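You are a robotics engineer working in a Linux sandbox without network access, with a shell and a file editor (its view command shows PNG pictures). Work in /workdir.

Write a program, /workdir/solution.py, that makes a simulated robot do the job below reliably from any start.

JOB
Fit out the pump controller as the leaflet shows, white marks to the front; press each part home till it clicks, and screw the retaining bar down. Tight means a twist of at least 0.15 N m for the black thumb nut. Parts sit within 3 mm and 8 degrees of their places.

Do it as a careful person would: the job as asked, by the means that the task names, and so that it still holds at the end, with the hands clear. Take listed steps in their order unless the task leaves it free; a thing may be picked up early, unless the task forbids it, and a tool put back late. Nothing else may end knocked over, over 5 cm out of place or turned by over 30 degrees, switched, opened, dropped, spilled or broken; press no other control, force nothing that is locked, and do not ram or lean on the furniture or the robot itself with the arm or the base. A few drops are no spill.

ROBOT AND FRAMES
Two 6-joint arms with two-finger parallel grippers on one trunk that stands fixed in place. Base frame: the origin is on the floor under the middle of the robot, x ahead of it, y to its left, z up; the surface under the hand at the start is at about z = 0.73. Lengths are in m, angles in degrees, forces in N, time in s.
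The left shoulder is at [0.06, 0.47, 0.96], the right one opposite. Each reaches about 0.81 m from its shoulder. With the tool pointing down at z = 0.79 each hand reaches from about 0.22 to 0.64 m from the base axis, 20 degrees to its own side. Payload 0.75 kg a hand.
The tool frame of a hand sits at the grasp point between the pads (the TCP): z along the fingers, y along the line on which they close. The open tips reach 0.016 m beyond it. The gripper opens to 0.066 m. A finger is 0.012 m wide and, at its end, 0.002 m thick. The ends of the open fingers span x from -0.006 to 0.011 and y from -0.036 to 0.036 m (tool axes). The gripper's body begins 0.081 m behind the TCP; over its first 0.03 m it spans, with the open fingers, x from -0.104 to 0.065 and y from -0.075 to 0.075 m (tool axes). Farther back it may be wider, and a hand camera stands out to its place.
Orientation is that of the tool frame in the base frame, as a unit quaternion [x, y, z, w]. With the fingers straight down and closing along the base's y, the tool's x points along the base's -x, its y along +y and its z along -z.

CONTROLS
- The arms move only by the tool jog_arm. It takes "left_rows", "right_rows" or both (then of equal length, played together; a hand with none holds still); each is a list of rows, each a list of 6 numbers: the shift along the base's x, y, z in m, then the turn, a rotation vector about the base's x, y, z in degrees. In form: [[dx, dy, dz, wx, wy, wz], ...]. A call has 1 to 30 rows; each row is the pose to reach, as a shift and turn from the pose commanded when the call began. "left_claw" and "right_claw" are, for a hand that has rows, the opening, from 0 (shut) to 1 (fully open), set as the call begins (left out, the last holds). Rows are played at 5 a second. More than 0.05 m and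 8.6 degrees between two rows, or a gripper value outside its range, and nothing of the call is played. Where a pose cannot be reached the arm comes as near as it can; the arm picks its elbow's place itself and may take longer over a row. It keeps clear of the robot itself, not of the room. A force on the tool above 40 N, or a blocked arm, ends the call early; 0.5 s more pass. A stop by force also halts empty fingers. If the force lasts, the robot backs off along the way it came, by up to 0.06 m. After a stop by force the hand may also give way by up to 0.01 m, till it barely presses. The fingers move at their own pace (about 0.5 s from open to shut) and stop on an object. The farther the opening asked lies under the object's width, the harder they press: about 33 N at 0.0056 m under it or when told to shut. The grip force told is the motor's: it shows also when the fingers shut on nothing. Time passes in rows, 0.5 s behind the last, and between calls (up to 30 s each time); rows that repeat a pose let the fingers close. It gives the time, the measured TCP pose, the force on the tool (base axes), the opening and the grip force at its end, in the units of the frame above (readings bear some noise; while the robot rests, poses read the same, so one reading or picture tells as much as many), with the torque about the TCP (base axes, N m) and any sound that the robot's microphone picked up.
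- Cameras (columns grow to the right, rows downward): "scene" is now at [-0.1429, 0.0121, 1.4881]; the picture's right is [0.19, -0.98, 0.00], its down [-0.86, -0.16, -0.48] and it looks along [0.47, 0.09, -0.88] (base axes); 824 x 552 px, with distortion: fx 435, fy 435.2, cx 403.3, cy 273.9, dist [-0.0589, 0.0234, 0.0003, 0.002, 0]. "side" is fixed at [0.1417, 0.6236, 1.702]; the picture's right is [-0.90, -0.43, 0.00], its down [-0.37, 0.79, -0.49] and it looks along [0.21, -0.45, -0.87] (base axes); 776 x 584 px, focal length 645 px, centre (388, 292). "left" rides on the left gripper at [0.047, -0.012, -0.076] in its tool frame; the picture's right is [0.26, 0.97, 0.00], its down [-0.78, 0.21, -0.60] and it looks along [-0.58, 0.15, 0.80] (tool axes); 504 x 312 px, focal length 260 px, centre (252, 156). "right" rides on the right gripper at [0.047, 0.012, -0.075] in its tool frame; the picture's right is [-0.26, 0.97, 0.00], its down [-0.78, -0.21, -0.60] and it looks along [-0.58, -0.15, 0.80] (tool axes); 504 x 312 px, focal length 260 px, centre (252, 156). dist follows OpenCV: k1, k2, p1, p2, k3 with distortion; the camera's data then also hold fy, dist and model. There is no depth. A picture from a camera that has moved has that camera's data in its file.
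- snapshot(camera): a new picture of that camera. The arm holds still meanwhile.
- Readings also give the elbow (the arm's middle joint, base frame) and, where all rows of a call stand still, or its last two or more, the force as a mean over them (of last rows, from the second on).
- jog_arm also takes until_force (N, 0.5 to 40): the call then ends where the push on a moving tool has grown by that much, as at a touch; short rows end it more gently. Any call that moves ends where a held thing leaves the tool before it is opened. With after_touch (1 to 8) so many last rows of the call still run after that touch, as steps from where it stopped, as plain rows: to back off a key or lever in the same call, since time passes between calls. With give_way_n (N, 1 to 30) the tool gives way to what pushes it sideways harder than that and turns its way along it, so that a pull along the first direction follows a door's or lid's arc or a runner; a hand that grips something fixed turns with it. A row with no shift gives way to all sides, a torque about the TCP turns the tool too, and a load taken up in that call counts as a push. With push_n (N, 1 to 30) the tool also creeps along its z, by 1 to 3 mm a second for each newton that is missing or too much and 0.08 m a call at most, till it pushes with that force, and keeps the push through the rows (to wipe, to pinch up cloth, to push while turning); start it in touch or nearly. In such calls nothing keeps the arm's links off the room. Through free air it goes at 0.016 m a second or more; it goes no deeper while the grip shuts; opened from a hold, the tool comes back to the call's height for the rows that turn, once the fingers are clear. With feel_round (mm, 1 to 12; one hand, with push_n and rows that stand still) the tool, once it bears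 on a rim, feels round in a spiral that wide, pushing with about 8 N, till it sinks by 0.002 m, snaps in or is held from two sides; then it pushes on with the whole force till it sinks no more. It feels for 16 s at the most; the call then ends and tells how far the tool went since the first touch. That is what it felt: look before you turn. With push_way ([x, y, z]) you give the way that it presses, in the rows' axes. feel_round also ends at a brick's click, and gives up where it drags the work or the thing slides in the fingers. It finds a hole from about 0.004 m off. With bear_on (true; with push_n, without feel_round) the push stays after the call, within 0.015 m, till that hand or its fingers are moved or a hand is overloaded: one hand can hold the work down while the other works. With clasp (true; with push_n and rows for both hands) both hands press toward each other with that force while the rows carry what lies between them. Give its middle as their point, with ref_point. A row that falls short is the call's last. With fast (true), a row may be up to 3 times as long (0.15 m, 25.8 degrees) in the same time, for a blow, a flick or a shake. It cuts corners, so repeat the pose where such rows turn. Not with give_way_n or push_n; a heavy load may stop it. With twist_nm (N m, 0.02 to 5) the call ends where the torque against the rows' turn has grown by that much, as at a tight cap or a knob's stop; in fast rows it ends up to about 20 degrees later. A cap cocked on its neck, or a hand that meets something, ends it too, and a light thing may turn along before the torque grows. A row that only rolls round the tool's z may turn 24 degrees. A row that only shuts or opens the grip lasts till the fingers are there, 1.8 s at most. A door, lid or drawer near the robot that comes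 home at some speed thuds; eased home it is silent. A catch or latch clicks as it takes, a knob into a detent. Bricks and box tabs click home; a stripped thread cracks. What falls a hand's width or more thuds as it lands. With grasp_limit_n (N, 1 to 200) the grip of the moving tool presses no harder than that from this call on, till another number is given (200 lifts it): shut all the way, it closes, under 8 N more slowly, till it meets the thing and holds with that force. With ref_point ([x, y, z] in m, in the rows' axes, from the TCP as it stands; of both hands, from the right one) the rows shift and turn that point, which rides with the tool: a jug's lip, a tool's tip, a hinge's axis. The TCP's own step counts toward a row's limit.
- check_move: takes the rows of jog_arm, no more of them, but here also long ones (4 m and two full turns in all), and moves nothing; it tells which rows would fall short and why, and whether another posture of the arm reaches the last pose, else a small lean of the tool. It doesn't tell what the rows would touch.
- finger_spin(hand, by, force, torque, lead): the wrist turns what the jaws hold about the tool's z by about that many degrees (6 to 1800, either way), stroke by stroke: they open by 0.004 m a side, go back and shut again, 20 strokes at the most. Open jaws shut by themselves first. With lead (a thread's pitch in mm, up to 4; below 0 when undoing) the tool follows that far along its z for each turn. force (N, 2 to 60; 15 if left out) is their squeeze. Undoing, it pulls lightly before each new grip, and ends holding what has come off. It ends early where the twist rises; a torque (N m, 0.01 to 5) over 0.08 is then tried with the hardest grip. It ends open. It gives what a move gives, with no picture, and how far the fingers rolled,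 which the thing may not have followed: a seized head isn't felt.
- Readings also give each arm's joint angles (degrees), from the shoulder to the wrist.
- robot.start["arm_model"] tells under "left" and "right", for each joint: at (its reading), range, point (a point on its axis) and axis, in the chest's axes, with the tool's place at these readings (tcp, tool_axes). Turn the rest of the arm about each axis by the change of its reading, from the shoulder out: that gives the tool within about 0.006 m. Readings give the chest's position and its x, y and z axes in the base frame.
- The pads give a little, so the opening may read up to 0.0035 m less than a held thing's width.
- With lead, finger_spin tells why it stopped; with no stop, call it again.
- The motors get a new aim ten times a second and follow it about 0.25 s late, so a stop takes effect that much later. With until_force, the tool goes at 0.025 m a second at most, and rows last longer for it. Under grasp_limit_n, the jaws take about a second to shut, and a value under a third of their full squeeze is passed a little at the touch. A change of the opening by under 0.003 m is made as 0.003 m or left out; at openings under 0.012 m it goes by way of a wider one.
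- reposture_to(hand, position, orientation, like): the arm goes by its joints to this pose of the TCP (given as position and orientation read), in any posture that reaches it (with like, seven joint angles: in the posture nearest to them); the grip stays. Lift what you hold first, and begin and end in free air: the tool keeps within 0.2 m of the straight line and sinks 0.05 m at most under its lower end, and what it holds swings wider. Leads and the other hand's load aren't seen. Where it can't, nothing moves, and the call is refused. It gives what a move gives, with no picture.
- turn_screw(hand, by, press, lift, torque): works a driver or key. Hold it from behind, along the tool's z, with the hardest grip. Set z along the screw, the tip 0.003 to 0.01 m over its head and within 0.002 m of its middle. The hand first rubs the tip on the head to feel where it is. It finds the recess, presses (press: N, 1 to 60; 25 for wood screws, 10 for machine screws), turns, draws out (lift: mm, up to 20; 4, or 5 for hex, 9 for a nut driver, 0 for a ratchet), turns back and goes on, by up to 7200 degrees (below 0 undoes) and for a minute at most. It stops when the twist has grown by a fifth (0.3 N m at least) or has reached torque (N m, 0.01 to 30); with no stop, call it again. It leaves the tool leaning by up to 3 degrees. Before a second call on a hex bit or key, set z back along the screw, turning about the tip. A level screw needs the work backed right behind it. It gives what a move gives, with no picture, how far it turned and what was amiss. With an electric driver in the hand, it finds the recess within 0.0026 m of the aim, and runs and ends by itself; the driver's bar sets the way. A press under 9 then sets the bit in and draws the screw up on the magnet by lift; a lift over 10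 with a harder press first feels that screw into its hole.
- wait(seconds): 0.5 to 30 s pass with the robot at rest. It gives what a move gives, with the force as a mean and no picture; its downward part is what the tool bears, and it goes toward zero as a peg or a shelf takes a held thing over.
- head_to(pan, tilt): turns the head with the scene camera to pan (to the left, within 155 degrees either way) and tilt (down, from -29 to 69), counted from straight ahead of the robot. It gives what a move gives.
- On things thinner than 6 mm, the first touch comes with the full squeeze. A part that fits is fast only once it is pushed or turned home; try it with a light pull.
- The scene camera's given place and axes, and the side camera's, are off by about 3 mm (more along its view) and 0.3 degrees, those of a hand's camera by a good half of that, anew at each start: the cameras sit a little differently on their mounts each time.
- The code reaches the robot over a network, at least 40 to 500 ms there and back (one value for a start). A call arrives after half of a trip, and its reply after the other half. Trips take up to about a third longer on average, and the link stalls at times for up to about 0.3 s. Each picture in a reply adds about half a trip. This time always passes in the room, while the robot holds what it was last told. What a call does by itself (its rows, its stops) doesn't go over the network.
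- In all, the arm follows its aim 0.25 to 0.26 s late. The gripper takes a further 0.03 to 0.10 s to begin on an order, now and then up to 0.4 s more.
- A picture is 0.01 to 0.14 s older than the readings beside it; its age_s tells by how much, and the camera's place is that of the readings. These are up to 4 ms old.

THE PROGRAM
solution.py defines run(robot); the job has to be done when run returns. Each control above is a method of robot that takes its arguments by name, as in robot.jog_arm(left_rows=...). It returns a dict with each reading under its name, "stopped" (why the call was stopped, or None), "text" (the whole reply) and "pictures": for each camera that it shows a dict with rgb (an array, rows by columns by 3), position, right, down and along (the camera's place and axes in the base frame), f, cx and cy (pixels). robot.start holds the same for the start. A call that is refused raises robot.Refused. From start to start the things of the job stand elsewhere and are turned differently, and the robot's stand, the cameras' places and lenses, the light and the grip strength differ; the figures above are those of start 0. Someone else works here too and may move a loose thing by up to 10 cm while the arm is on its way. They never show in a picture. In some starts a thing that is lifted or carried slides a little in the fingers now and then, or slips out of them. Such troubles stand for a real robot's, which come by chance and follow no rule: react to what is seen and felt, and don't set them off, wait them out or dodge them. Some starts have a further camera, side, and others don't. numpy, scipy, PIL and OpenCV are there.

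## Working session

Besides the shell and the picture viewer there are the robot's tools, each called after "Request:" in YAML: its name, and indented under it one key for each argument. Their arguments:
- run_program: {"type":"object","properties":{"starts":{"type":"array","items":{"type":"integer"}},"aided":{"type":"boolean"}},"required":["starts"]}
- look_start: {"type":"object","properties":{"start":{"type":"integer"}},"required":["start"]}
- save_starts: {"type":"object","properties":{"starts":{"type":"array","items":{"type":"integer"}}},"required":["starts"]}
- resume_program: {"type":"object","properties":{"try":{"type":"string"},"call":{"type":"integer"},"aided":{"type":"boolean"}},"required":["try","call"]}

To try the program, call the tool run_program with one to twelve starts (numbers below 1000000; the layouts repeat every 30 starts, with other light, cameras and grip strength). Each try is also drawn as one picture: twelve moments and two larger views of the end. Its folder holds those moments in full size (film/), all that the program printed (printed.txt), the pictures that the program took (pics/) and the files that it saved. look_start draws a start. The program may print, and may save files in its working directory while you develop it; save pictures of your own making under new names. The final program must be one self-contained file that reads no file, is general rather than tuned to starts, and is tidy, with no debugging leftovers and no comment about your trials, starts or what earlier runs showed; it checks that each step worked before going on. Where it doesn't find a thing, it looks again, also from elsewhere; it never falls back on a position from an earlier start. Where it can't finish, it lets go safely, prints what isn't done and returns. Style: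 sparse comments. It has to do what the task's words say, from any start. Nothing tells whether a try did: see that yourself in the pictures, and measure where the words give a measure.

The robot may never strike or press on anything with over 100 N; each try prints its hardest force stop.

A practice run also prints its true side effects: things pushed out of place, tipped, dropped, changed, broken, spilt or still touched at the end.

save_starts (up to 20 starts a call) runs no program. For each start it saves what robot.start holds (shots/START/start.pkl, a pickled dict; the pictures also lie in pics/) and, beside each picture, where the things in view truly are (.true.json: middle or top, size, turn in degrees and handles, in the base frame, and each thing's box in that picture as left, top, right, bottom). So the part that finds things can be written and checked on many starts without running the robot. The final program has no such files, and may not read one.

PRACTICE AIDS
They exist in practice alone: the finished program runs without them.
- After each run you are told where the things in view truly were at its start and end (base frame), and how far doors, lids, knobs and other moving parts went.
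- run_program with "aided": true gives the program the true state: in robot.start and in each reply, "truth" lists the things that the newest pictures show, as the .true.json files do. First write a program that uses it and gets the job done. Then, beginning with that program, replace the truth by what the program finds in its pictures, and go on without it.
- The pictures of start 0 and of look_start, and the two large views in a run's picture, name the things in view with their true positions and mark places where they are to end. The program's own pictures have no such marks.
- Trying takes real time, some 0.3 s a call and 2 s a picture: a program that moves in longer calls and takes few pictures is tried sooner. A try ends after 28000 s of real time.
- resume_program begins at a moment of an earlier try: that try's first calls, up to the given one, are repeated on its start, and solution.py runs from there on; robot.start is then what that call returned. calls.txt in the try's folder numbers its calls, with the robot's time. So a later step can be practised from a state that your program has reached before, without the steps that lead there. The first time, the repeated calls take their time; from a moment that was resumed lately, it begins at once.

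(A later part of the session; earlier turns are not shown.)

```bash
cd /workdir; cat src/place.py src/arm.py
```

```text
BLUE, GREEN, METAL, BLACK, WOOD, WHITE = (105, 145, 180), (60, 115, 70), (200, 205, 205), (45, 43, 45), (215, 170, 120), (235, 235, 235)
CARDS = {'red': (190, 40, 45), 'yellow': (215, 180, 40), 'blue': (45, 80, 190), 'black': (50, 50, 53), 'orange': (215, 100, 40)}
PLUGS = {'green': (85, 185, 110), 'grey': (160, 160, 168)}
SLOT_Y = dict(zip(CARDS, (128, 96, 64, 32, 0)))
POSTS = [(38, 156), (38, -28)]
PCB, RIM, POST_TOP, STUD_TOP = 24.2, 34, 114.4, 135


def keyed(x, y, half, front, back):
    return [(x - half, y - front), (x + half, y - back), (x + half, y + back), (x - half, y + front)]


def socket(x, y, half, front, back, colour):
    outer = oblong(x - half - 3.7, x + half + 3.7, y - back - 3.7, y + back + 3.7)
    return ring(outer, keyed(x, y, half, front, back), PCB, RIM, colour) + [prism(outer, PCB, PCB + 1.5, colour, weight=0)]


def fixed_solids():
    """The kit board and the frame, from the frame's middle on the board's top; x is away from the front."""
    S = [box(-195, 135, -440, 440, -2, 0, BLUE, weight=.5), box(-195, 135, -440, 440, -10, -2, (90, 80, 70), weight=0),
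         box(-230, 520, -640, 640, -40, -10, (195, 200, 190), weight=0),
         box(-79.8, 79.8, -169.6, 169.6, 6, 21.8, METAL), box(-74.8, 74.8, -164.6, 164.6, 21.8, PCB, GREEN)]
    for name, y in SLOT_Y.items():
        S += [box(-40.6, 24.7, y - 4.9, y + 4.9, PCB, RIM, BLACK), box(-36.5, 20.5, y - 1.9, y + 1.9, 33, 34.1, (220, 170, 70), weight=.5),
              box(-72.4, -59.7, y - 8.5, y + 8.5, 24, PCB + .15, CARDS[name])]
        S += [box(42 * a, 51 * a, y + 1.2 * b, y + 5.4 * b, 34, 90, (170, 170, 155), weight=.2) for a in (-1, 1) for b in (-1, 1)]
    S += [box(50.8 * a, 54.7 * a, -31.6, 159.9, PCB, 87.7, (120, 145, 140)) for a in (-1, 1)]
    for x, y in POSTS:
        S += [prism(disc(x, y, 5.65, 6), PCB, POST_TOP, (120, 100, 20)), prism(disc(x, y, 2.5, 6), POST_TOP, STUD_TOP, METAL, weight=.5)]
    S += socket(-55, -75, 4.35, 9.3, 12.4, PLUGS['green']) + socket(-55, -135, 4.35, 9.3, 12.4, PLUGS['grey'])
    S += socket(0, -142, 6.35, 7.3, 10.3, BLACK) + socket(52.2, -142, 6.35, 7.3, 10.3, BLACK) + socket(28.1, -80, 20.4, 9.3, 12.3, BLACK)
    S += [box(-22.9, -7.1, y - 3.6, y + 3.6, 0, 8.6, WOOD) for y in (-218.8, -251.6, -289.3, -322)]
    S += [box(50.4, 70.2, y - 3.6, y + 3.6, 0, 8.6, WOOD) for y in (-220.8, -249.6)]
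    S += [box(x - 3.6, x + 3.6, -315, -295.4, 0, 8.6, WOOD) for x in (46.1, 74.8)]
    S += [box(27, 74.4, y - 3.6, y + 3.6, 0, 8.6, WOOD) for y in (-369.6, -401.8)]
    return S


def finger_model(gap):
    blade = [(x, y, 15.15) for x in (-1.07, 8.74) for y in (-.19, 1.54)] + [(25, 4.1, -42), (20.7, 25, -42), (-25.9, 6.54, -55), (-25.9, 20, -55)]
    root = [(x, y, z) for x, z in disc(24.6, -46.8, 5, 8) for y in (6.1, 25.3)] + [(x, y, -78) for x in (17.5, -10) for y in (4.5, 22.5)]
    return Model([Solid([(x, side * (gap / MM / 2 + y), z) for x, y, z in corners], BLACK, weight)
                  for side in (-1, 1) for corners, weight in ((blade, 1), (root, 0))])


class FingerOutline(Outline):
    """The fingers are darker than whatever lies behind them."""

    def __init__(self, pic, things):
        super().__init__(pic, things)
        self.step[:] = np.where(np.isfinite(trace(things, pic.rays(self.px + self.across))[0]), -80, 80)[:, None]
        self.weights = self.weights * ~self.crease


OPEN = .066
FINGER = Model(finger_model(0).solids[2:]).skin(7)
FINGER = np.vstack([FINGER[FINGER[:, 2] < .008], np.c_[tuple(grid([-2, 2, 6, 10], [0, 2.5], [9, 13, 16]))] * MM])
PALM = Model([box(-22, 22, -75, 75, -105, -81, BLACK), box(-104, -22, -23, 23, -132, -94, BLACK), box(22, 65, -22, 22, -100, -72, BLACK)]).skin(16)


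class Room:
    """Things to keep clear of, as (model, pose) pairs."""

    def __init__(self, things):
        self.things = things

    def clearance(self, points, within=.02):
        """The least distance of each set of points from the things."""
        least = np.full(points.shape[:-2], within)
        low, high = points.reshape(-1, 3).min(0) - within, points.reshape(-1, 3).max(0) + within
        for model, T in self.things:
            corners = apply(T, model.corners)
            if np.all(corners.min(0) < high) and np.all(corners.max(0) > low):
                least = np.minimum(least, model.distance(apply(inv(T), points), within).min(-1))
        return least


class Sense:
    """Learns where an arm truly is, on the board, from pictures taken with its camera."""
    OFFSET = (np.array([2, 2, 2, 3.5, 3, 3.5]) * DEG) ** 2
    LOCAL = (np.array([.1, .15, .15, .25, .25, .25]) * DEG) ** 2
    PLAY = (np.array([.03, .04, .04, .08, .08, .08]) * DEG) ** 2
    STAND, MOUNT = doubt(4, [.1, .1, .3]), doubt(.4, .2)

    def __init__(self, hand, base, mount):
        self.hand, self.told_base, self.told_mount = hand, base, mount
        self.base, self.mount = base, mount
        self.seen, self.pulls, self.stand_error, self.mount_error = [], np.zeros((0, 6)), np.zeros(6), np.zeros(6)

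    def likeness(self, q):
        """The covariance of each joint's error at q with that at the postures seen."""
        known = np.reshape([s[0] for s in self.seen], (-1, 6))
        apart = norm((q[..., None, :] - known) / (np.array([25, 20, 25, 40, 30, 70]) * DEG))[..., None]
        return self.OFFSET + self.LOCAL * (1 + 1.7 * apart) * np.exp(-1.7 * apart)

    def error(self, q):
        return (self.likeness(q) * self.pulls).sum(-2) if len(self.pulls) else np.zeros(q.shape)

    def tool(self, q):
        return self.base @ chain(self.hand, q + self.error(q))[2]

    def joints(self, T):
        true = solve(self.hand, inv(self.base) @ T)
        return true - self.error(true - self.pulls.sum(0) * self.OFFSET)

    def rates(self, q):
        points, axes, T = chain(self.hand, q + self.error(q))
        return adjoint(self.base) @ np.vstack([np.cross(points, axes).T, axes.T]), adjoint(self.base @ T @ self.mount)

    def kinship(self, S, A, likeness):
        return (np.einsum('aj,nj,nbj->anb', S, likeness, self.S) + np.einsum('aj,nbj->anb', A @ self.MOUNT, self.A) + self.STAND[:, None]).reshape(6, -1)

    def spread(self, q):
        """The covariance of the camera's pose, as a twist in the board's axes."""
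        S, A = self.rates(q)
        spread = S * (self.OFFSET + self.LOCAL + self.PLAY) @ S.T + A @ self.MOUNT @ A.T + self.STAND
        if self.seen:
            k = self.kinship(S, A, self.likeness(q))
            spread = spread - k @ np.linalg.solve(self.gram, k.T)
        return (spread + spread.T) / 2

    def learn(self, q, camera, noise):
        self.pulls = np.vstack([self.pulls, np.zeros(6)])
        self.seen.append((q, camera, noise))
        if len(self.seen) > 70:
            oldest = int(np.argmin([min(norm(a[0] - b[0]) for b in self.seen[i + 1:]) for i, a in enumerate(self.seen[:-1])]))
            self.pulls[-1] = self.pulls[oldest]
            self.pulls = np.delete(self.pulls, oldest, 0)
            del self.seen[oldest]
        for _ in range(3 if len(self.seen) < 5 else 1):
            self.S, self.A = map(np.array, zip(*(self.rates(s[0]) for s in self.seen)))
            self.gram, misses = np.vstack([self.kinship(S, A, self.likeness(s[0])) for S, A, s in zip(self.S, self.A, self.seen)]), []
            for i, ((at, place, noise), S, A) in enumerate(zip(self.seen, self.S, self.A)):
                self.gram[6 * i:6 * i + 6, 6 * i:6 * i + 6] += noise + S * self.PLAY @ S.T
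                misses.append(unscrew(place @ inv(self.tool(at) @ self.mount)) + S @ self.error(at) + A @ self.mount_error + self.stand_error)
            pulls = np.linalg.solve(self.gram, np.ravel(misses)).reshape(-1, 6)
            self.pulls = np.einsum('naj,na->nj', self.S, pulls)
            self.stand_error, self.mount_error = self.STAND @ pulls.sum(0), self.MOUNT @ np.einsum('naj,na->j', self.A, pulls)
            self.base, self.mount = screw(self.stand_error) @ self.told_base, self.told_mount @ screw(self.mount_error)


class Arm:
    """Moves one arm to true poses on the board, making up for the friction in its joints."""

    def __init__(self, robot, hand):
        self.robot, self.hand = robot, hand
        self.read(robot.start)
        self.lag = np.array([[0, -1.05, -.4, 0, 0, 0], [.1, .7, .32, .1, .15, .1]]).T * DEG
        self.lag_spread = np.array([[.1, .3, .3, .1, .2, .1], [.05, .15, .1, .03, .05, .03]]).T[..., None] ** 2 * np.eye(2)
        self.aim = self.q + self.lag[:, 0]
        self.load = np.zeros((0, 3))
        pic = Picture(robot.start['pictures'][hand])
        self.told_mount = inv(chain(hand, self.q)[2]) @ pic.told
        fit = Fit(pic, [(finger_model(self.gap), inv(self.told_mount))], doubt(1.5, .1), spans=(12, 8, 5, 3, 2), edges_of=FingerOutline)
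        self.sense = Sense(hand, pose(), inv(fit.pose))

    def read(self, reply):
        self.reply, told = reply, {key[len(self.hand) + 1:]: value for key, value in reply.items() if key.startswith(self.hand)}
        self.gap, self.grip, self.force, self.torque = told['finger_gap'], told['grip_force'], np.array(told['force']), np.array(told['ft_torque'])
        q = np.delete(told['joint angles'], 2) * DEG * SIGN[self.hand]
        T, read = chain(self.hand, q)[2], pose(told['position'], Rotation.from_quat(told['orientation']).as_matrix())
        weights = 1 / np.r_[[.1 * MM] * 3, [.07 * DEG] * 3, [.04 * DEG] * 6]
        miss = np.r_[(read - T)[:3, 3], turn_between(T, read), np.zeros(6)]
        self.q = q + np.linalg.lstsq(np.vstack([jacobian(self.hand, q), np.eye(6)]) * weights[:, None], miss * weights, rcond=None)[0]

    @property
    def tool(self):
        return self.sense.tool(self.q)

    def slack(self, T):
        """How far (degrees) the joints stay inside their ranges at these poses."""
        true = solve(self.hand, inv(self.sense.base) @ T)
        q = true - self.sense.pulls.sum(0) * self.sense.OFFSET
        return np.minimum(np.minimum(q - LOWEST, HIGHEST - q).min(-1), true[..., 2] - LOWEST[2]) / DEG

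    def clearance(self, T, room, gap=None, load=(), within=.02):
        """The least distance of hand, forearm and load from the room at these tool poses."""
        finger = FINGER + Y * (self.gap if gap is None else gap) / 2
        points = np.vstack([finger, finger * [1, -1, 1], PALM, np.reshape(load, (-1, 3))])
        joints = apply(self.sense.base, chain(self.hand, solve(self.hand, inv(self.sense.base) @ T))[0])
        forearm = joints[..., 3:4, :] + np.linspace(0, 1, 7)[:, None] * (joints[..., 2:3, :] - joints[..., 3:4, :])
        links = np.concatenate([apply(T, np.outer([-.13, -.165], Z)), forearm], -2)
        return np.minimum(room.clearance(apply(T, points), within), room.clearance(links, within + .042) - .042)

    def play(self, aims, **options):
        """Sends joint aims as rows; tells why the arm stopped, if it did."""
        for first in range(0, len(aims), 30):
            some = np.array(aims[first:first + 30])
            A, T = chain(self.hand, self.aim)[2], chain(self.hand, some)[2]
            rows = np.c_[(T - A)[:, :3, 3], turn_between(A, T) / DEG].round(6).tolist()
            self.read(self.robot.jog_arm(**{self.hand + '_rows': rows}, **options))
            self.aim = some[-1]
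            if self.reply['stopped']:
                self.aim = self.q.copy()
                return self.reply['stopped']

    def spaced(self, way, step, turn):
        """Postures along a way of postures, no farther apart than step (mm) and turn (degrees)."""
        share = np.linspace(0, len(way) - 1, 30 * len(way))
        fine = np.stack([np.interp(share, np.arange(len(way)), joint) for joint in np.transpose(way)], -1)
        T = chain(self.hand, fine)[2]
        shift, angle = gap_between(T[:-1], T[1:])
        length = np.r_[0, np.cumsum(np.maximum(np.maximum(shift / step, angle / turn), np.abs(np.diff(fine, axis=0)).max(1) / DEG / turn / 1.3))]
        return np.stack([np.interp(np.linspace(0, length[-1], int(length[-1]) + 2), length, joint) for joint in fine.T], -1)

    def follow(self, way, step=35, turn=7, rest=1, **options):
        """Goes along a way of postures. Each joint is aimed past by its sag and, the way it moves, its friction."""
        way = self.spaced([self.q] + list(way), step, turn)
        aims, sides, gone = [], np.zeros(6), np.zeros(6)
        for change, q in zip(np.diff(way, axis=0), way[1:]):
            gone = np.where(change * gone > 0, gone, 0) + change
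            sides = np.sign(gone) * (np.abs(gone) > .04 * DEG)
            aims.append(q + self.lag[:, 0] + sides * self.lag[:, 1])
        stopped = self.play(list(self.spaced([self.aim, aims[0]], 45, 8)[1:]) + aims[1:] + aims[-1:] * rest, **options)
        self.lag_spread[:, 0, 0] += np.array([.1, 1, 1, .3, .5, .1]) * (.001 + min(norm(way[-1] - way[0]), 1) ** 2 * .1)
        if not stopped:
            h = np.c_[np.ones(6), sides] * np.abs(sides)[:, None]
            gain = np.einsum('jab,jb->ja', self.lag_spread, h)
            gain /= (gain * h).sum(1, keepdims=True) + .15 ** 2
            self.lag += gain * np.clip(self.aim - self.q - (self.lag * h).sum(1), -.6 * DEG, .6 * DEG)[:, None]
            self.lag_spread -= np.einsum('ja,jb,jbc->jac', gain, h, self.lag_spread)
        return stopped

    def reposture(self, T):
        """Goes to a tool pose of the base frame in free air; afterwards the commanded pose is known exactly."""
        self.read(self.robot.reposture_to(hand=self.hand, position=T[:3, 3].tolist(), orientation=Rotation.from_matrix(T[:3, :3]).as_quat().tolist(),
                                          like=np.insert(solve(self.hand, T) * SIGN[self.hand] / DEG, 2, 0).tolist()))
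        self.aim = solve(self.hand, T)

    def settle(self, T, within=1., tries=4, weights=(1, 1, 1)):
        """Corrects the pose until it is off by less than `within` mm."""
        for left in range(tries, -1, -1):
            off = norm((self.tool - T)[:3, 3] * weights) / MM
            if not left or (off < within and gap_between(self.tool, T)[1] < .6):
                return off
            self.follow([self.sense.joints(T)], step=8, turn=3)

    def glide(self, T, step=8, turn=4, **options):
        """Moves the tool in a straight line."""
        shift, angle = gap_between(self.tool, T)
        return self.follow(self.sense.joints(between(self.tool, T, np.linspace(0, 1, int(shift / 10 + angle / 5) + 2)[1:])), step, turn, **options)

    def route(self, T, room):
        """A way of postures to T that keeps clear of the room."""
        ends = np.array([self.q, self.sense.joints(T)])
        poses = self.sense.tool(ends)
        room_at_ends = self.clearance(poses, room, load=self.load)

        def passable(way):
            at = self.sense.tool(self.spaced(way, 12, 4))
            gone = np.array([gap_between(at, end)[0] for end in poses]) * MM
            needed = np.minimum((room_at_ends[:, None] - 1.5 * MM + .15 * gone).min(0), .014)
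            return np.all(self.clearance(at, room, load=self.load) >= needed) and self.slack(at).min() > min(self.slack(poses).min(), 0) - 3

        def raised(q, height):
            T = shifted(self.sense.tool(q), Z * height)
            return self.sense.joints(T) if self.slack(T) > 0 else q - np.array([0, 2.5, -1, 0, 1.5, 0]) * height

        ways = [[ends[0], raised(ends[0], a), raised(ends[1], b), ends[1]] for a, b in sorted(zip(*grid(*[[0, .03, .07, .12, .18]] * 2)), key=sum)]
        for _ in range(150):
            lifted = [raised(q, height) for q, height in zip(ends, rng.uniform(0, .1, 2))]
            via = np.clip(raised(ends.mean(0), .1) + rng.normal(size=6) * np.array([15, 15, 15, 20, 20, 30]) * DEG, LOWEST, HIGHEST)
            ways.append([ends[0], lifted[0], via, lifted[1], ends[1]])
        for way in ways:
            if passable(way):
                return way[1:]
        raise Trouble('no free way for the %s arm' % self.hand)

    def travel(self, T, room, **options):
        if self.follow(self.route(T, room), **options):
            raise Trouble('the %s arm was stopped on its way' % self.hand)

    def claw(self, gap, **options):
        self.play([self.aim], **{self.hand + '_claw': float(np.clip(gap / OPEN, 0, 1))}, **options)

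    def snap(self):
        """A picture with the camera's pose on the board, as far as it is known; the fingers are masked."""
        pic = Picture(self.robot.snapshot(camera=self.hand)['pictures'][self.hand])
        self.q = solve(self.hand, pic.told @ inv(self.told_mount))
        pic.hidden = pic.cover(finger_model(self.gap), inv(self.sense.mount), 4)
        pic.place, pic.spread = self.tool @ self.sense.mount, self.sense.spread(self.q)
        return pic
```

```bash
cd /workdir; cat src/find.py src/base.py devlib.py build.py crops.py x/spy.py x/collect.py x/servo.py
```

```text
FIXED = Model(fixed_solids())
TABLE_Z = .73


def find_frame(pic):
    """The frame's pose in the base frame and how well it fits, from a picture of the scene camera."""
    x, y = np.meshgrid(np.arange(.1, .9, .004), np.arange(-.7, .7, .004), indexing='ij')
    px = pic.pixels(apply(inv(pic.told), np.stack([x, y, x * 0 + TABLE_Z + .034], -1)))
    r, g, b = np.moveaxis(pic.sample(px, pic.rgb).astype('f4'), -1, 0)
    green = ((g > 1.25 * r + 4) & (g > 1.12 * b + 4) & pic.shows(px)).astype('f4')
    u, v = np.meshgrid(*[np.arange(-.2, .201, .004)] * 2, indexing='ij')
    guesses = []
    for yaw in range(-45, 46, 5):
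        out = (np.abs(np.stack([u, v], -1) @ rot(Z, yaw)[:2, :2]) - [.075, .165]).max(-1)
        match = cv2.filter2D(green, -1, (1. * (out < .02) - 2 * (out < .02) * (out > 0)).astype('f4'), borderType=cv2.BORDER_CONSTANT)
        guesses.append((match.max(), yaw, x.flat[match.argmax()], y.flat[match.argmax()]))
    fits = [best_fit(pic, [(FIXED, inv(pic.told) @ pose([x, y, TABLE_Z + .01], rot(Z, yaw)))], doubt([15, 15, 5], [.3, .3, 3]))
            for _, yaw, x, y in sorted(guesses)[-2:]]
    fit = max(fits, key=lambda f: f.score)
    T = pic.told @ fit.pose
    return pose(T[:3, 3], rot(Z, np.arctan2(T[1, 0], T[0, 0]) / DEG)), fit.score


PARK = {'left': pose([.27, .44, 1.08], DOWN), 'right': pose([.25, -.56, 1.08], DOWN)}
BODY = Model([box(-300, 180, -700, 700, 600, 835, BLACK, 0)] + [prism(disc(60, y, 95, 8), 835, 985, BLACK, 0) for y in (-470, 470)]
             + [box(-300, 180, -700, 700, 600, 601, BLACK)])
AROUND = Model([box(210, 450, 0, 460, -10, 260, WHITE), box(205, 450, -310, 0, -10, 125, WHITE, 0),
                box(215, 450, -700, -310, -10, 50, WHITE, 0), box(-600, 600, 600, 700, -10, 900, WHITE, 0)])
LEANS = np.unique((lambda az, lean, roll: rot(Z, az) @ rot(Y, lean) @ rot(Z, roll - az) @ DOWN)(
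    *grid(np.arange(0, 360, 30), [0, 15, 30, 45], np.arange(0, 360, 22.5))).round(9), axis=0)


class Bench:
    """The two arms and what is known of the things on the board."""

    def __init__(self, robot):
        self.robot, self.base = robot, pose()
        self.arms = {hand: Arm(robot, hand) for hand in HANDS}

    def room(self):
        return Room([(FIXED, pose()), (AROUND, pose()), (BODY, self.base)] + self.extra)

    def set_up(self):
        for hand, arm in self.arms.items():
            arm.reposture(PARK[hand])
        for pan, tilt in (self.robot.start['head pan, tilt'], (0, 52), (25, 55), (-25, 55)):
            self.robot.head_to(pan=pan, tilt=tilt)
            frame, score = find_frame(self.overview())
            if score > .4:
                break
        else:
            raise Trouble('the controller frame was not found')
        self.base = inv(frame)
        for hand, arm in self.arms.items():
            arm.sense = Sense(hand, self.base, arm.sense.mount)

    def overview(self):
        return Picture(self.robot.snapshot(camera='scene')['pictures']['scene'])

    def park(self, arm):
        arm.travel(self.base @ PARK[arm.hand], self.room())

    def look(self, arm):
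        """A picture from the hand, placed on the board by the fixed things that it shows."""
        pic = arm.snap()
        fit = best_fit(pic, [(FIXED, inv(pic.place))], pic.spread)
        pic.placed = fit.score > .42 and fit.length > 250 and fit.surprise < 25
        if pic.placed:
            arm.sense.learn(arm.q, inv(fit.measured), fit.noise)
            pic.place, pic.spread = inv(fit.pose), inv(inv(pic.spread) + fit.knowledge)
        pic.fit = fit
        return pic

    def view(self, arm, point, distance, wish=lambda T: 0, margin=.012):
        """Goes to where the hand's camera sees a point between the finger tips."""
        T = pose(point - distance * LEANS[..., 2], LEANS)
        T = T[arm.slack(T) > 3]
        cost = np.abs(arm.sense.joints(T) - arm.q).max(1) / DEG * .3 + wish(T)
        room = self.room()
        for some in np.array_split(T[np.argsort(cost)], len(T) // 20 + 1):
            for goal in some[arm.clearance(some, room, load=arm.load, within=margin + MM) > margin] if len(some) else ():
                return arm.travel(goal, room)
        raise Trouble('the %s hand cannot look there' % arm.hand)
import pickle,sys,time,os
MODS=open('/workdir/src/ORDER').read().split()
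for f in MODS: exec(compile(open(f'/workdir/src/{f}.py').read(),f'/workdir/src/{f}.py','exec'))
def overlay(pic,things_list,sc=2,flip=True,tag='',crop=None):
    im=cv2.resize(np.ascontiguousarray(pic.rgb[...,::-1]),None,fx=sc,fy=sc,interpolation=cv2.INTER_CUBIC)
    for k,things in enumerate(things_list):
        o=Outline(pic,things,most=4000)
        for p,c in zip(o.px,o.crease):
            u=np.rint((p+.5)*sc-.5).astype(int); im[u[1],u[0]]=[(255,0,255),(0,0,255),(255,255,0)][k%3] if not c else (0,255,255)
    if crop is not None:
        c,w=crop; im=cv2.getRectSubPix(im,(w,w),tuple(float(v) for v in np.rint((np.array(c)+.5)*sc)-.5))
    if flip: im=im[::-1,::-1].copy()
    cv2.putText(im,tag,(4,14),0,0.45,(0,255,255),1)
    return im
def sheet(ims,cols,out='/workdir/v/a.png'):
    h=max(i.shape[0] for i in ims); w=max(i.shape[1] for i in ims)
    ims=[cv2.copyMakeBorder(i,0,h-i.shape[0],0,w-i.shape[1],0) for i in ims]
    while len(ims)%cols: ims.append(np.zeros_like(ims[0]))
    cv2.imwrite(out,np.vstack([np.hstack(ims[k:k+cols]) for k in range(0,len(ims),cols)]))
np.set_printoptions(suppress=True,linewidth=200,precision=3)
import sys
mods=open('/workdir/src/ORDER').read().split()
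s=''.join(open(f'/workdir/src/{m}.py').read() for m in mods)
for f in sys.argv[1:]: s+='\n\n'+open(f).read()
compile(s,'solution.py','exec')
open('/workdir/solution.py','w').write(s)
print(len(s.splitlines()),'lines')
from devlib import *
# crops.py pkl word cols size widthmm
P=pickle.load(open(sys.argv[1],'rb')) if ',' not in sys.argv[1] else sum((pickle.load(open(f,'rb')) for f in sys.argv[1].split(',')),[])
ims=[]; S=int(sys.argv[4])
for k,d in enumerate(P):
    if sys.argv[2] not in d['tag']: continue
    p=Picture(d); c=d['c'] if 'c' in d else np.array(eval(d['tag'])); q=apply(inv(d['place']),c); u=p.pixels(q); s=S/(float(sys.argv[5])*MM*260/q[2])
    im=cv2.warpAffine(np.ascontiguousarray(p.rgb[...,::-1]),np.array([[-s,0,S/2+s*u[0]],[0,-s,S/2+s*u[1]]]),(S,S),flags=cv2.INTER_CUBIC)
    cv2.putText(im,f'{k} '+d['tag'],(4,14),0,.45,(0,255,255),1); ims.append(im)
sheet(ims,int(sys.argv[3]))
import pickle, time, traceback
class Spy:
    def __init__(s, r): s.r=r; s.start=r.start; s.Refused=r.Refused; s.calls=[]; s.lastpic=None
    def __getattr__(s, n):
        def f(**k):
            a=getattr(s.r,n)(**k)
            if n=='snapshot': s.lastpic=dict(a['pictures'][k['camera']],cam=k['camera'])
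            s.calls.append((n,k,{x:v for x,v in a.items() if x not in('pictures','truth')}))
            return a
        return f
import pickle, time, traceback
class Spy:
    def __init__(s, r): s.r=r; s.start=r.start; s.Refused=r.Refused; s.calls=[]; s.lastpic=None
    def __getattr__(s, n):
        def f(**k):
            a=getattr(s.r,n)(**k)
            if n=='snapshot': s.lastpic=dict(a['pictures'][k['camera']],cam=k['camera'])
            s.calls.append((n,k,{x:v for x,v in a.items() if x not in('pictures','truth')}))
            return a
        return f
def run(robot):
    spy=Spy(robot); b=Bench(spy); out=[]
    b.extra=[(Model([box(-30,80,205,412,0,108,BLACK),box(-116,-94,205,415,0,22,BLACK)]),pose())]
    def keep(p,tag,arm=None): out.append(dict(spy.lastpic,tag=tag,place=getattr(p,'place',None),spread=getattr(p,'spread',None),mount=arm and arm.sense.mount,gap=arm and arm.gap))
    truth=robot.start['truth']; truth=truth['things'] if isinstance(truth,dict) else truth
    F=[t for t in truth if t['name']=='controller frame'][0]['centre']; o=np.array([F[0],F[1],.74])
    loose=[(t['name'],np.array(t['centre'])-o,t) for t in truth if any(w in t['name'] for w in('terminal','relay','supply','nut'))]
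    for n,c,t in loose:
        r=max(t['size'])*600; b.extra.append((Model([box(-r,r,-r,r,0,(t['foot_top_z'][1]-.74)*1000,BLACK)]),pose([c[0],c[1],0])))
    try:
        b.set_up(); keep(None,'scene')
        def az(a,lean=0): return lambda T: -80*(T[:,:3,:3]@arm.sense.mount[:3,2]*.5+T[:,:3,2]*.5)@unit([np.cos(a*DEG)*.7,np.sin(a*DEG)*.7,-1])*3
        arm=b.arms['right']
        for pt,d,a in (((0,-.1,.03),.14,0),((0,-.12,.03),.09,80)):
            b.view(arm,np.array(pt),d,az(a),.025); p=b.look(arm); keep(p,'cal',arm); print('cal',round(p.fit.score,2),round(p.fit.surprise,1))
        for n,c,t in sorted(loose,key=lambda l:-l[1][1]):
            if 'nut' in n and any(o['tag']==n for o in out): continue
            for a in ((0,) if 'nut' in n else (110,30,-50,-130)):
                try: b.view(arm,c,.075 if 'supply' in n else .045,az(a),.008)
                except Trouble as e: print(e); continue
                robot.wait(seconds=.5); p=b.look(arm); keep(p,n,arm); out[-1]['truth']=t; out[-1]['c']=c
        for pt in ((0,-.1,.1),(.03,-.1,.1),(.03,-.08,.1),(.03,-.08,.08),(.025,-.083,.08),(.025,-.081,.082)):
            T=pose(pt,DOWN if arm.slack(pose(pt,DOWN))>2 else rot(Y,-40)@DOWN)
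            if pt[0]==0: arm.travel(T,b.room())
            else: arm.glide(T)
            e=[np.round(gap_between(arm.tool,T),2)]
            for k in range(3): arm.follow([arm.sense.joints(T)],step=8,turn=3); e.append(np.round(gap_between(arm.tool,T),2))
            print(*e,(arm.lag/DEG).round(2).tolist())
        b.park(arm)
        if CARDS_TOO:
            arm=b.arms['left']
            for pt,d,a in (((0,.1,.06),.16,0),((0,.15,.06),.14,-80)):
                b.view(arm,np.array(pt),d,az(a),.025); p=b.look(arm); keep(p,'cal',arm); print('cal',round(p.fit.score,2),round(p.fit.surprise,1))
            for pt,d,aa in (((.02,.219,.08),.08,(-90,0,90,170)),((.02,.311,.09),.07,(130,40,-40,-130)),((.02,.399,.07),.09,(-90,-20)),((-.105,.23,.02),.07,(-60,60)),((-.105,.39,.02),.07,(0,)),((.038,.156,.125),.05,(-60,30)),((-.045,.1,.09),.05,(170,)),((.045,.06,.09),.07,(0,))):
                for a in aa:
                    try: b.view(arm,np.array(pt),d,az(a),.008)
                    except Trouble as e: print(e); continue
                    robot.wait(seconds=.5); p=b.look(arm); keep(p,str(pt),arm)
    except Exception: traceback.print_exc()
    pickle.dump(out,open('pics.pkl','wb')); pickle.dump(spy.calls,open('calls.pkl','wb'))
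    print([(i,c[2]['stopped']) for i,c in enumerate(spy.calls) if c[2]['stopped']])
CARDS_TOO=True
def run(robot):
    spy=Spy(robot); b=Bench(spy); arm=b.arms['right']; h='right'; out=[]
    for p,R in (([.42,-.2,.95],DOWN),):
        T=pose(p,R)
        arm.read(spy.reposture_to(hand=h,position=p,orientation=Rotation.from_matrix(R).as_quat().tolist())); arm.aim=solve(h,T); q0=arm.aim.copy()
        for i in range(160):
            v=i%4; n=3; amp=rng.uniform(.6,2,6)*DEG*[1,1.5,1.3,1,1,1]
            s=np.where(np.abs(arm.aim-q0)>1.5*DEG,-np.sign(arm.aim-q0),rng.choice([-1,1],6)); a0,qa=arm.aim.copy(),arm.q.copy()
            t=np.arange(1,n+1)/n; g=a0+amp*s; e=np.eye(6)[5]*DEG
            tail=[[g,g,g],[g+2*e,g,g],[g+1.2*e,g-1.2*e,g],[g+6*e,g,g]][v]
            try: arm.play(list(a0+np.outer(t,amp*s))+tail)
            except robot.Refused: continue
            out.append((p[0],v,a0,qa,arm.aim.copy(),arm.q.copy(),arm.force,arm.torque))
    pickle.dump(out,open('servo.pkl','wb'))
    for v in range(4):
        S=[o for o in out if o[1]==v]; dq=np.array([o[5]-o[3] for o in S])/DEG; lag=np.array([o[4]-o[5] for o in S])/DEG
        print(v,[(round(float(lag[dq[:,j]<-.15,j].mean()),2),round(float(lag[dq[:,j]>.15,j].mean()),2),round(float(np.r_[[x-x.mean() for x in [lag[dq[:,j]<-.15,j]]][0],[x-x.mean() for x in [lag[dq[:,j]>.15,j]]][0]].std()),3)) for j in range(6)])
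```

```bash
cd /workdir; cat table.txt | head -80; python - <<'E'
import json
d=json.load(open('shots/0/pics/000_scene.true.json')) if __import__('os').path.exists('shots/0/pics/000_scene.true.json') else None
import glob
print(glob.glob('shots/0/pics/*'))
th=d['things'] if isinstance(d,dict) else d
for t in th: print(t)
E
```

```text
== 0 ['scene', 'right', 'left', 'side'] [10.7, 61.2] [0.3417, 0.3433, 1.0278] [0.3515, -0.0184, 0.9643] [-0.0001, -0.0001, 0.9601] 435.0 260.5 260.5
    amber relay [0.241, -0.135, 0.75] [0.028, 0.021, 0.043] -10.0 90 [0.74, 0.761] [] 
    amber relay [0.338, -0.108, 0.75] [0.028, 0.021, 0.043] 18.0 90 [0.74, 0.761] [] 
    black plug-in card [0.417, 0.319, 0.793] [0.014, 0.1, 0.106] -90.0 1 [0.74, 0.846] [] 
    black thumb nut [0.254, -0.039, 0.747] [0.023, 0.023, 0.014] 102.0 0 [0.74, 0.754] [] 
    black thumb nut [0.263, 0.069, 0.747] [0.023, 0.023, 0.014] 46.0 0 [0.74, 0.754] [] 
    blue plug-in card [0.417, 0.411, 0.793] [0.014, 0.1, 0.106] 90.0 1 [0.74, 0.846] [] 
    controller frame [0.392, 0.1, 0.807] [0.34, 0.16, 0.135] -90.0 0 [0.74, 0.875] [] 
    controller kit board [0.362, 0.1, 0.745] [0.88, 0.33, 0.03] -90.0 0 [0.73, 0.76] [] 
    controller leaflet [0.707, 0.328, 0.863] [0.42, 0.193, 0.265] -90.0 0 [0.73, 0.995] [] 
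    green terminal plug [0.292, -0.118, 0.748] [0.031, 0.016, 0.026] 179.0 90 [0.74, 0.756] [] 
    grey terminal plug [0.305, -0.164, 0.748] [0.031, 0.016, 0.026] 92.0 90 [0.74, 0.756] [] 
    orange plug-in card [0.417, 0.454, 0.793] [0.014, 0.1, 0.106] -90.0 1 [0.74, 0.846] [] 
    red plug-in card [0.417, 0.364, 0.793] [0.014, 0.1, 0.106] -90.0 1 [0.74, 0.846] [] 
    retaining bar [0.287, 0.41, 0.756] [0.204, 0.018, 0.008] -90.0 0 [0.752, 0.76] [] 
    supply module [0.32, -0.301, 0.76] [0.04, 0.058, 0.063] -42.0 90 [0.74, 0.78] [] 
    yellow plug-in card [0.417, 0.499, 0.793] [0.014, 0.1, 0.106] -90.0 1 [0.74, 0.846] [] 
== 1 ['scene', 'right', 'left', 'side'] [-10.8, 49.0] [0.2626, 0.1213, 1.0919] [0.3819, -0.1662, 0.9661] [-0.0001, -0.0, 0.96] 402.9 260.5 260.5
    amber relay [0.389, -0.328, 0.75] [0.028, 0.021, 0.043] -80.0 90 [0.74, 0.761] [] 
    amber relay [0.504, -0.234, 0.75] [0.028, 0.021, 0.043] 171.0 90 [0.74, 0.761] [] 
    black plug-in card [0.517, 0.219, 0.793] [0.014, 0.1, 0.106] -90.0 1 [0.74, 0.846] [] 
    black thumb nut [0.366, -0.177, 0.747] [0.023, 0.023, 0.014] -131.0 0 [0.74, 0.754] [] 
    black thumb nut [0.435, -0.25, 0.747] [0.023, 0.023, 0.014] -130.0 0 [0.74, 0.754] [] 
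    blue plug-in card [0.517, 0.311, 0.793] [0.014, 0.1, 0.106] 90.0 1 [0.74, 0.846] [] 
    controller frame [0.492, 0.0, 0.807] [0.34, 0.16, 0.135] -90.0 0 [0.74, 0.875] [] 
    controller kit board [0.462, 0.0, 0.745] [0.88, 0.33, 0.03] -90.0 0 [0.73, 0.76] [] 
    green terminal plug [0.352, -0.019, 0.748] [0.031, 0.016, 0.026] -84.0 90 [0.74, 0.756] [] 
    grey terminal plug [0.545, -0.33, 0.748] [0.031, 0.016, 0.026] -169.0 90 [0.74, 0.756] [] 
    orange plug-in card [0.517, 0.354, 0.793] [0.014, 0.1, 0.106] -90.0 1 [0.74, 0.846] [] 
    red plug-in card [0.517, 0.264, 0.793] [0.014, 0.1, 0.106] -90.0 1 [0.74, 0.846] [] 
    retaining bar [0.387, 0.31, 0.756] [0.204, 0.018, 0.008] -90.0 0 [0.752, 0.76] [] 
    supply module [0.472, -0.413, 0.76] [0.04, 0.058, 0.063] 73.0 90 [0.74, 0.78] [] 
    yellow plug-in card [0.517, 0.399, 0.793] [0.014, 0.1, 0.106] -90.0 1 [0.74, 0.846] [] 
== 2 ['scene', 'right', 'left', 'side'] [14.5, 53.7] [0.358, 0.2158, 1.0685] [0.2772, -0.0801, 1.0719] [-0.0001, 0.0002, 0.96] 399.6 260.5 260.5
    amber relay [0.389, -0.24, 0.75] [0.028, 0.021, 0.043] -70.0 90 [0.74, 0.761] [] 
    amber relay [0.402, -0.142, 0.75] [0.028, 0.021, 0.043] 169.0 90 [0.74, 0.761] [] 
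    black plug-in card [0.417, 0.319, 0.793] [0.014, 0.1, 0.106] -90.0 1 [0.74, 0.846] [] 
    black thumb nut [0.253, -0.102, 0.747] [0.023, 0.023, 0.014] 125.0 0 [0.74, 0.754] [] 
    black thumb nut [0.316, -0.245, 0.747] [0.023, 0.023, 0.014] -143.0 0 [0.74, 0.754] [] 
    blue plug-in card [0.417, 0.411, 0.793] [0.014, 0.1, 0.106] 90.0 1 [0.74, 0.846] [] 
    controller frame [0.392, 0.1, 0.807] [0.34, 0.16, 0.135] -90.0 0 [0.74, 0.875] [] 
    controller kit board [0.362, 0.1, 0.745] [0.88, 0.33, 0.03] -90.0 0 [0.73, 0.76] [] 
    controller leaflet [0.707, 0.328, 0.863] [0.42, 0.193, 0.265] -90.0 0 [0.73, 0.995] [] 
    green terminal plug [0.313, -0.157, 0.748] [0.031, 0.016, 0.026] -136.0 90 [0.74, 0.756] [] 
    grey terminal plug [0.243, -0.239, 0.748] [0.031, 0.016, 0.026] 104.0 90 [0.74, 0.756] [] 
    orange plug-in card [0.417, 0.454, 0.793] [0.014, 0.1, 0.106] -90.0 1 [0.74, 0.846] [] 
    red plug-in card [0.417, 0.364, 0.793] [0.014, 0.1, 0.106] -90.0 1 [0.74, 0.846] [] 
    retaining bar [0.287, 0.41, 0.756] [0.204, 0.018, 0.008] -90.0 0 [0.752, 0.76] [] 
    supply module [0.275, -0.327, 0.76] [0.04, 0.058, 0.063] -72.0 90 [0.74, 0.78] [] 
    yellow plug-in card [0.417, 0.499, 0.793] [0.014, 0.1, 0.106] -90.0 1 [0.74, 0.846] [] 
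== 3 ['scene', 'right', 'left', 'side'] [-7.2, 50.3] [0.273, 0.0958, 1.0736] [0.3281, -0.129, 1.0081] [0.0, -0.0001, 0.9601] 387.7 260.5 260.5
    amber relay [0.549, -0.248, 0.75] [0.028, 0.021, 0.043] 151.0 90 [0.74, 0.761] [] 
    amber relay [0.619, -0.247, 0.75] [0.028, 0.021, 0.043] -77.0 90 [0.74, 0.761] [] 
    black plug-in card [0.617, 0.219, 0.793] [0.014, 0.1, 0.106] -90.0 1 [0.74, 0.846] [] 
    black thumb nut [0.505, -0.318, 0.747] [0.023, 0.023, 0.014] -95.0 0 [0.74, 0.754] [] 
    black thumb nut [0.564, -0.35, 0.747] [0.023, 0.023, 0.014] -34.0 0 [0.74, 0.754] [] 
    blue plug-in card [0.617, 0.311, 0.793] [0.014, 0.1, 0.106] 90.0 1 [0.74, 0.846] [] 
    controller frame [0.592, 0.0, 0.807] [0.34, 0.16, 0.135] -90.0 0 [0.74, 0.875] [] 
    controller kit board [0.562, 0.0, 0.745] [0.88, 0.33, 0.03] -90.0 0 [0.73, 0.76] [] 
    green terminal plug [0.478, -0.088, 0.748] [0.031, 0.016, 0.026] 125.0 90 [0.74, 0.756] [] 
    grey terminal plug [0.439, -0.289, 0.748] [0.031, 0.016, 0.026] -85.0 90 [0.74, 0.756] [] 
    orange plug-in card [0.617, 0.354, 0.793] [0.014, 0.1, 0.106] -90.0 1 [0.74, 0.846] [] 
    red plug-in card [0.617, 0.264, 0.793] [0.014, 0.1, 0.106] -90.0 1 [0.74, 0.846] [] 
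    retaining bar [0.487, 0.31, 0.756] [0.204, 0.018, 0.008] -90.0 0 [0.752, 0.76] [] 
    supply module [0.679, -0.38, 0.772] [0.04, 0.058, 0.063] -64.0 2 [0.74, 0.805] [] 
    yellow plug-in card [0.617, 0.399, 0.793] [0.014, 0.1, 0.106] -90.0 1 [0.74, 0.846] [] 
== 4 ['scene', 'right', 'left', 'side'] [7.2, 64.8] [0.3515, 0.2257, 1.0773] [0.3399, -0.0949, 1.0359] [0.0, -0.0001, 0.9601] 379.3 260.5 260.5
    amber relay [0.382, -0.266, 0.75] [0.028, 0.021, 0.043] -112.0 90 [0.74, 0.761] [] 
    amber relay [0.456, -0.175, 0.75] [0.028, 0.021, 0.043] -105.0 90 [0.74, 0.761] [] 
    black plug-in card [0.417, 0.319, 0.793] [0.014, 0.1, 0.106] -90.0 1 [0.74, 0.846] [] 
    black thumb nut [0.254, -0.224, 0.747] [0.023, 0.023, 0.014] -110.0 0 [0.74, 0.754] [] 
    black thumb nut [0.314, -0.178, 0.747] [0.023, 0.023, 0.014] 71.0 0 [0.74, 0.754] [] 
    blue plug-in card [0.417, 0.411, 0.793] [0.014, 0.1, 0.106] 90.0 1 [0.74, 0.846] [] 
    controller frame [0.392, 0.1, 0.807] [0.34, 0.16, 0.135] -90.0 0 [0.74, 0.875] [] 
    controller kit board [0.362, 0.1, 0.745] [0.88, 0.33, 0.03] -90.0 0 [0.73, 0.76] [] 
    controller leaflet [0.707, 0.328, 0.863] [0.42, 0.193, 0.265] -90.0 0 [0.73, 0.995] [] 
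    green terminal plug [0.277, -0.076, 0.748] [0.031, 0.016, 0.026] -146.0 90 [0.74, 0.756] [] 
    grey terminal plug [0.402, -0.131, 0.748] [0.031, 0.016, 0.026] 123.0 90 [0.74, 0.756] [] 
    orange plug-in card [0.417, 0.454, 0.793] [0.014, 0.1, 0.106] -90.0 1 [0.74, 0.846] [] 
    red plug-in card [0.417, 0.364, 0.793] [0.014, 0.1, 0.106] -90.0 1 [0.74, 0.846] [] 
['shots/0/pics/000_scene.png', 'shots/0/pics/000_left.json', 'shots/0/pics/000_left.png', 'shots/0/pics/000_side.true.json', 'shots/0/pics/000_scene.json', 'shots/0/pics/000_scene.true.json', 'shots/0/pics/000_right.true.json', 'shots/0/pics/000_right.png', 'shots/0/pics/000_left.true.json', 'shots/0/pics/000_side.json', 'shots/0/pics/000_right.json', 'shots/0/pics/000_side.png']
{'name': 'retaining bar', 'centre': [0.287, 0.41, 0.756], 'size': [0.204, 0.018, 0.008], 'yaw': -90.0, 'tilt': 0, 'foot_top_z': [0.752, 0.76], 'box': [202, 221, 299, 245]}
{'name': 'red plug-in card', 'centre': [0.417, 0.364, 0.793], 'size': [0.014, 0.1, 0.106], 'yaw': -90.0, 'tilt': 1, 'foot_top_z': [0.74, 0.846], 'box': [273, 146, 297, 205]}
{'name': 'yellow plug-in card', 'centre': [0.417, 0.499, 0.793], 'size': [0.014, 0.1, 0.106], 'yaw': -90.0, 'tilt': 1, 'foot_top_z': [0.74, 0.846], 'box': [209, 138, 237, 196]}
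{'name': 'blue plug-in card', 'centre': [0.417, 0.411, 0.793], 'size': [0.014, 0.1, 0.106], 'yaw': 90.0, 'tilt': 1, 'foot_top_z': [0.74, 0.846], 'box': [252, 143, 277, 202]}
{'name': 'black plug-in card', 'centre': [0.417, 0.319, 0.793], 'size': [0.014, 0.1, 0.106], 'yaw': -90.0, 'tilt': 1, 'foot_top_z': [0.74, 0.846], 'box': [295, 149, 317, 208]}
{'name': 'orange plug-in card', 'centre': [0.417, 0.454, 0.793], 'size': [0.014, 0.1, 0.106], 'yaw': -90.0, 'tilt': 1, 'foot_top_z': [0.74, 0.846], 'box': [231, 141, 257, 199]}
{'name': 'supply module', 'centre': [0.32, -0.301, 0.76], 'size': [0.04, 0.058, 0.063], 'yaw': -42.0, 'tilt': 90, 'foot_top_z': [0.74, 0.78], 'box': [585, 253, 634, 296]}
{'name': 'amber relay', 'centre': [0.338, -0.108, 0.75], 'size': [0.028, 0.021, 0.043], 'yaw': 18.0, 'tilt': 90, 'foot_top_z': [0.74, 0.761], 'box': [496, 243, 521, 262]}
{'name': 'amber relay', 'centre': [0.241, -0.135, 0.75], 'size': [0.028, 0.021, 0.043], 'yaw': -10.0, 'tilt': 90, 'foot_top_z': [0.74, 0.761], 'box': [506, 287, 532, 310]}
{'name': 'green terminal plug', 'centre': [0.292, -0.118, 0.748], 'size': [0.031, 0.016, 0.026], 'yaw': 179.0, 'tilt': 90, 'foot_top_z': [0.74, 0.756], 'box': [502, 265, 518, 283]}
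{'name': 'grey terminal plug', 'centre': [0.305, -0.164, 0.748], 'size': [0.031, 0.016, 0.026], 'yaw': 92.0, 'tilt': 90, 'foot_top_z': [0.74, 0.756], 'box': [526, 264, 544, 280]}
{'name': 'black thumb nut', 'centre': [0.254, -0.039, 0.747], 'size': [0.023, 0.023, 0.014], 'yaw': 102.0, 'tilt': 0, 'foot_top_z': [0.74, 0.754], 'box': [462, 278, 475, 291]}
{'name': 'black thumb nut', 'centre': [0.263, 0.069, 0.747], 'size': [0.023, 0.023, 0.014], 'yaw': 46.0, 'tilt': 0, 'foot_top_z': [0.74, 0.754], 'box': [407, 265, 419, 278]}
{'name': 'controller frame', 'centre': [0.392, 0.1, 0.807], 'size': [0.34, 0.16, 0.135], 'yaw': -90.0, 'tilt': 0, 'foot_top_z': [0.74, 0.875], 'box': [320, 149, 495, 262]}
{'name': 'controller kit board', 'centre': [0.362, 0.1, 0.745], 'size': [0.88, 0.33, 0.03], 'yaw': -90.0, 'tilt': 0, 'foot_top_z': [0.73, 0.76], 'box': [184, 147, 626, 327]}
{'name': 'controller leaflet', 'centre': [0.707, 0.328, 0.863], 'size': [0.42, 0.193, 0.265], 'yaw': -90.0, 'tilt': 0, 'foot_top_z': [0.73, 0.995], 'box': [238, -12, 435, 147]}
```

View /workdir/start0/pics/000_scene.png

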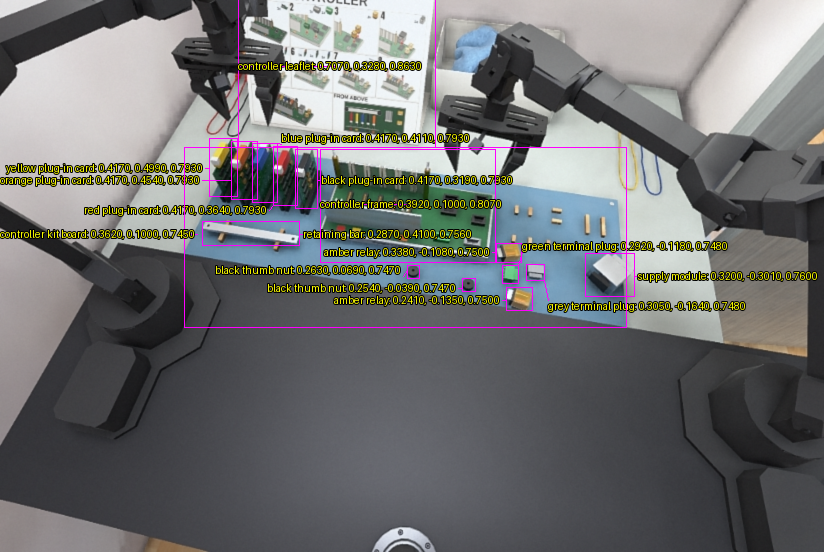

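```bash
cd /workdir; python - <<'E'
import pickle
for f in ('runs/006_start0/pics.pkl','runs/006_start9/pics.pkl'):
    P=pickle.load(open(f,'rb'))
    print([(k,d['tag']) for k,d in enumerate(P)])
E
cat views.py
```

```text
[(0, 'scene'), (1, 'cal'), (2, 'cal'), (3, 'black thumb nut'), (4, 'amber relay'), (5, 'amber relay'), (6, 'amber relay'), (7, 'amber relay'), (8, 'green terminal plug'), (9, 'green terminal plug'), (10, 'green terminal plug'), (11, 'green terminal plug'), (12, 'amber relay'), (13, 'amber relay'), (14, 'amber relay'), (15, 'amber relay'), (16, 'grey terminal plug'), (17, 'grey terminal plug'), (18, 'grey terminal plug'), (19, 'grey terminal plug'), (20, 'supply module'), (21, 'supply module'), (22, 'supply module'), (23, 'supply module'), (24, 'cal'), (25, 'cal'), (26, '(0.02, 0.219, 0.08)'), (27, '(0.02, 0.219, 0.08)'), (28, '(0.02, 0.219, 0.08)'), (29, '(0.02, 0.219, 0.08)'), (30, '(0.02, 0.311, 0.09)'), (31, '(0.02, 0.311, 0.09)'), (32, '(0.02, 0.311, 0.09)'), (33, '(0.02, 0.311, 0.09)'), (34, '(0.02, 0.399, 0.07)'), (35, '(0.02, 0.399, 0.07)'), (36, '(-0.105, 0.23, 0.02)'), (37, '(-0.105, 0.23, 0.02)'), (38, '(-0.105, 0.39, 0.02)'), (39, '(0.038, 0.156, 0.125)'), (40, '(0.038, 0.156, 0.125)'), (41, '(-0.045, 0.1, 0.09)'), (42, '(0.045, 0.06, 0.09)')]
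[(0, 'scene'), (1, 'cal'), (2, 'cal'), (3, 'black thumb nut'), (4, 'grey terminal plug'), (5, 'grey terminal plug'), (6, 'grey terminal plug'), (7, 'grey terminal plug'), (8, 'green terminal plug'), (9, 'green terminal plug'), (10, 'green terminal plug'), (11, 'green terminal plug'), (12, 'amber relay'), (13, 'amber relay'), (14, 'amber relay'), (15, 'amber relay'), (16, 'amber relay'), (17, 'amber relay'), (18, 'amber relay'), (19, 'amber relay'), (20, 'supply module'), (21, 'supply module'), (22, 'supply module'), (23, 'supply module'), (24, 'cal'), (25, 'cal'), (26, '(0.02, 0.219, 0.08)'), (27, '(0.02, 0.219, 0.08)'), (28, '(0.02, 0.219, 0.08)'), (29, '(0.02, 0.219, 0.08)'), (30, '(0.02, 0.311, 0.09)'), (31, '(0.02, 0.311, 0.09)'), (32, '(0.02, 0.311, 0.09)'), (33, '(0.02, 0.311, 0.09)'), (34, '(0.02, 0.399, 0.07)'), (35, '(0.02, 0.399, 0.07)'), (36, '(-0.105, 0.23, 0.02)'), (37, '(-0.105, 0.23, 0.02)'), (38, '(-0.105, 0.39, 0.02)'), (39, '(0.038, 0.156, 0.125)'), (40, '(0.038, 0.156, 0.125)'), (41, '(-0.045, 0.1, 0.09)'), (42, '(0.045, 0.06, 0.09)')]
import sys,pickle,cv2,numpy as np
# views.py pkl out cols scale idx...
P=pickle.load(open(sys.argv[1],'rb')); out,cols,sc=sys.argv[2],int(sys.argv[3]),float(sys.argv[4])
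ims=[]
for k in sys.argv[5:]:
    p=P[int(k)]; i=p['rgb'][...,::-1]
    if p['cam'] in('left','right'): i=i[::-1,::-1]
    i=cv2.resize(i,None,fx=sc,fy=sc,interpolation=cv2.INTER_CUBIC).copy()
    cv2.putText(i,k+' '+p['cam']+' '+str(p.get('tag',''))[:40],(4,14),0,0.45,(0,255,255),1); ims.append(i)
h=max(i.shape[0] for i in ims); w=max(i.shape[1] for i in ims)
ims=[cv2.copyMakeBorder(i,0,h-i.shape[0],0,w-i.shape[1],0) for i in ims]
while len(ims)%cols: ims.append(np.zeros_like(ims[0]))
cv2.imwrite(out,np.vstack([np.hstack(ims[k:k+cols]) for k in range(0,len(ims),cols)]))
```

```bash
cd /workdir; python views.py runs/006_start0/pics.pkl v/a.png 2 1.8 26 27 28 29 30 31; python views.py runs/006_start0/pics.pkl v/b.png 2 1.8 36 37 39 41 42 3
```

```text
(no output)
```

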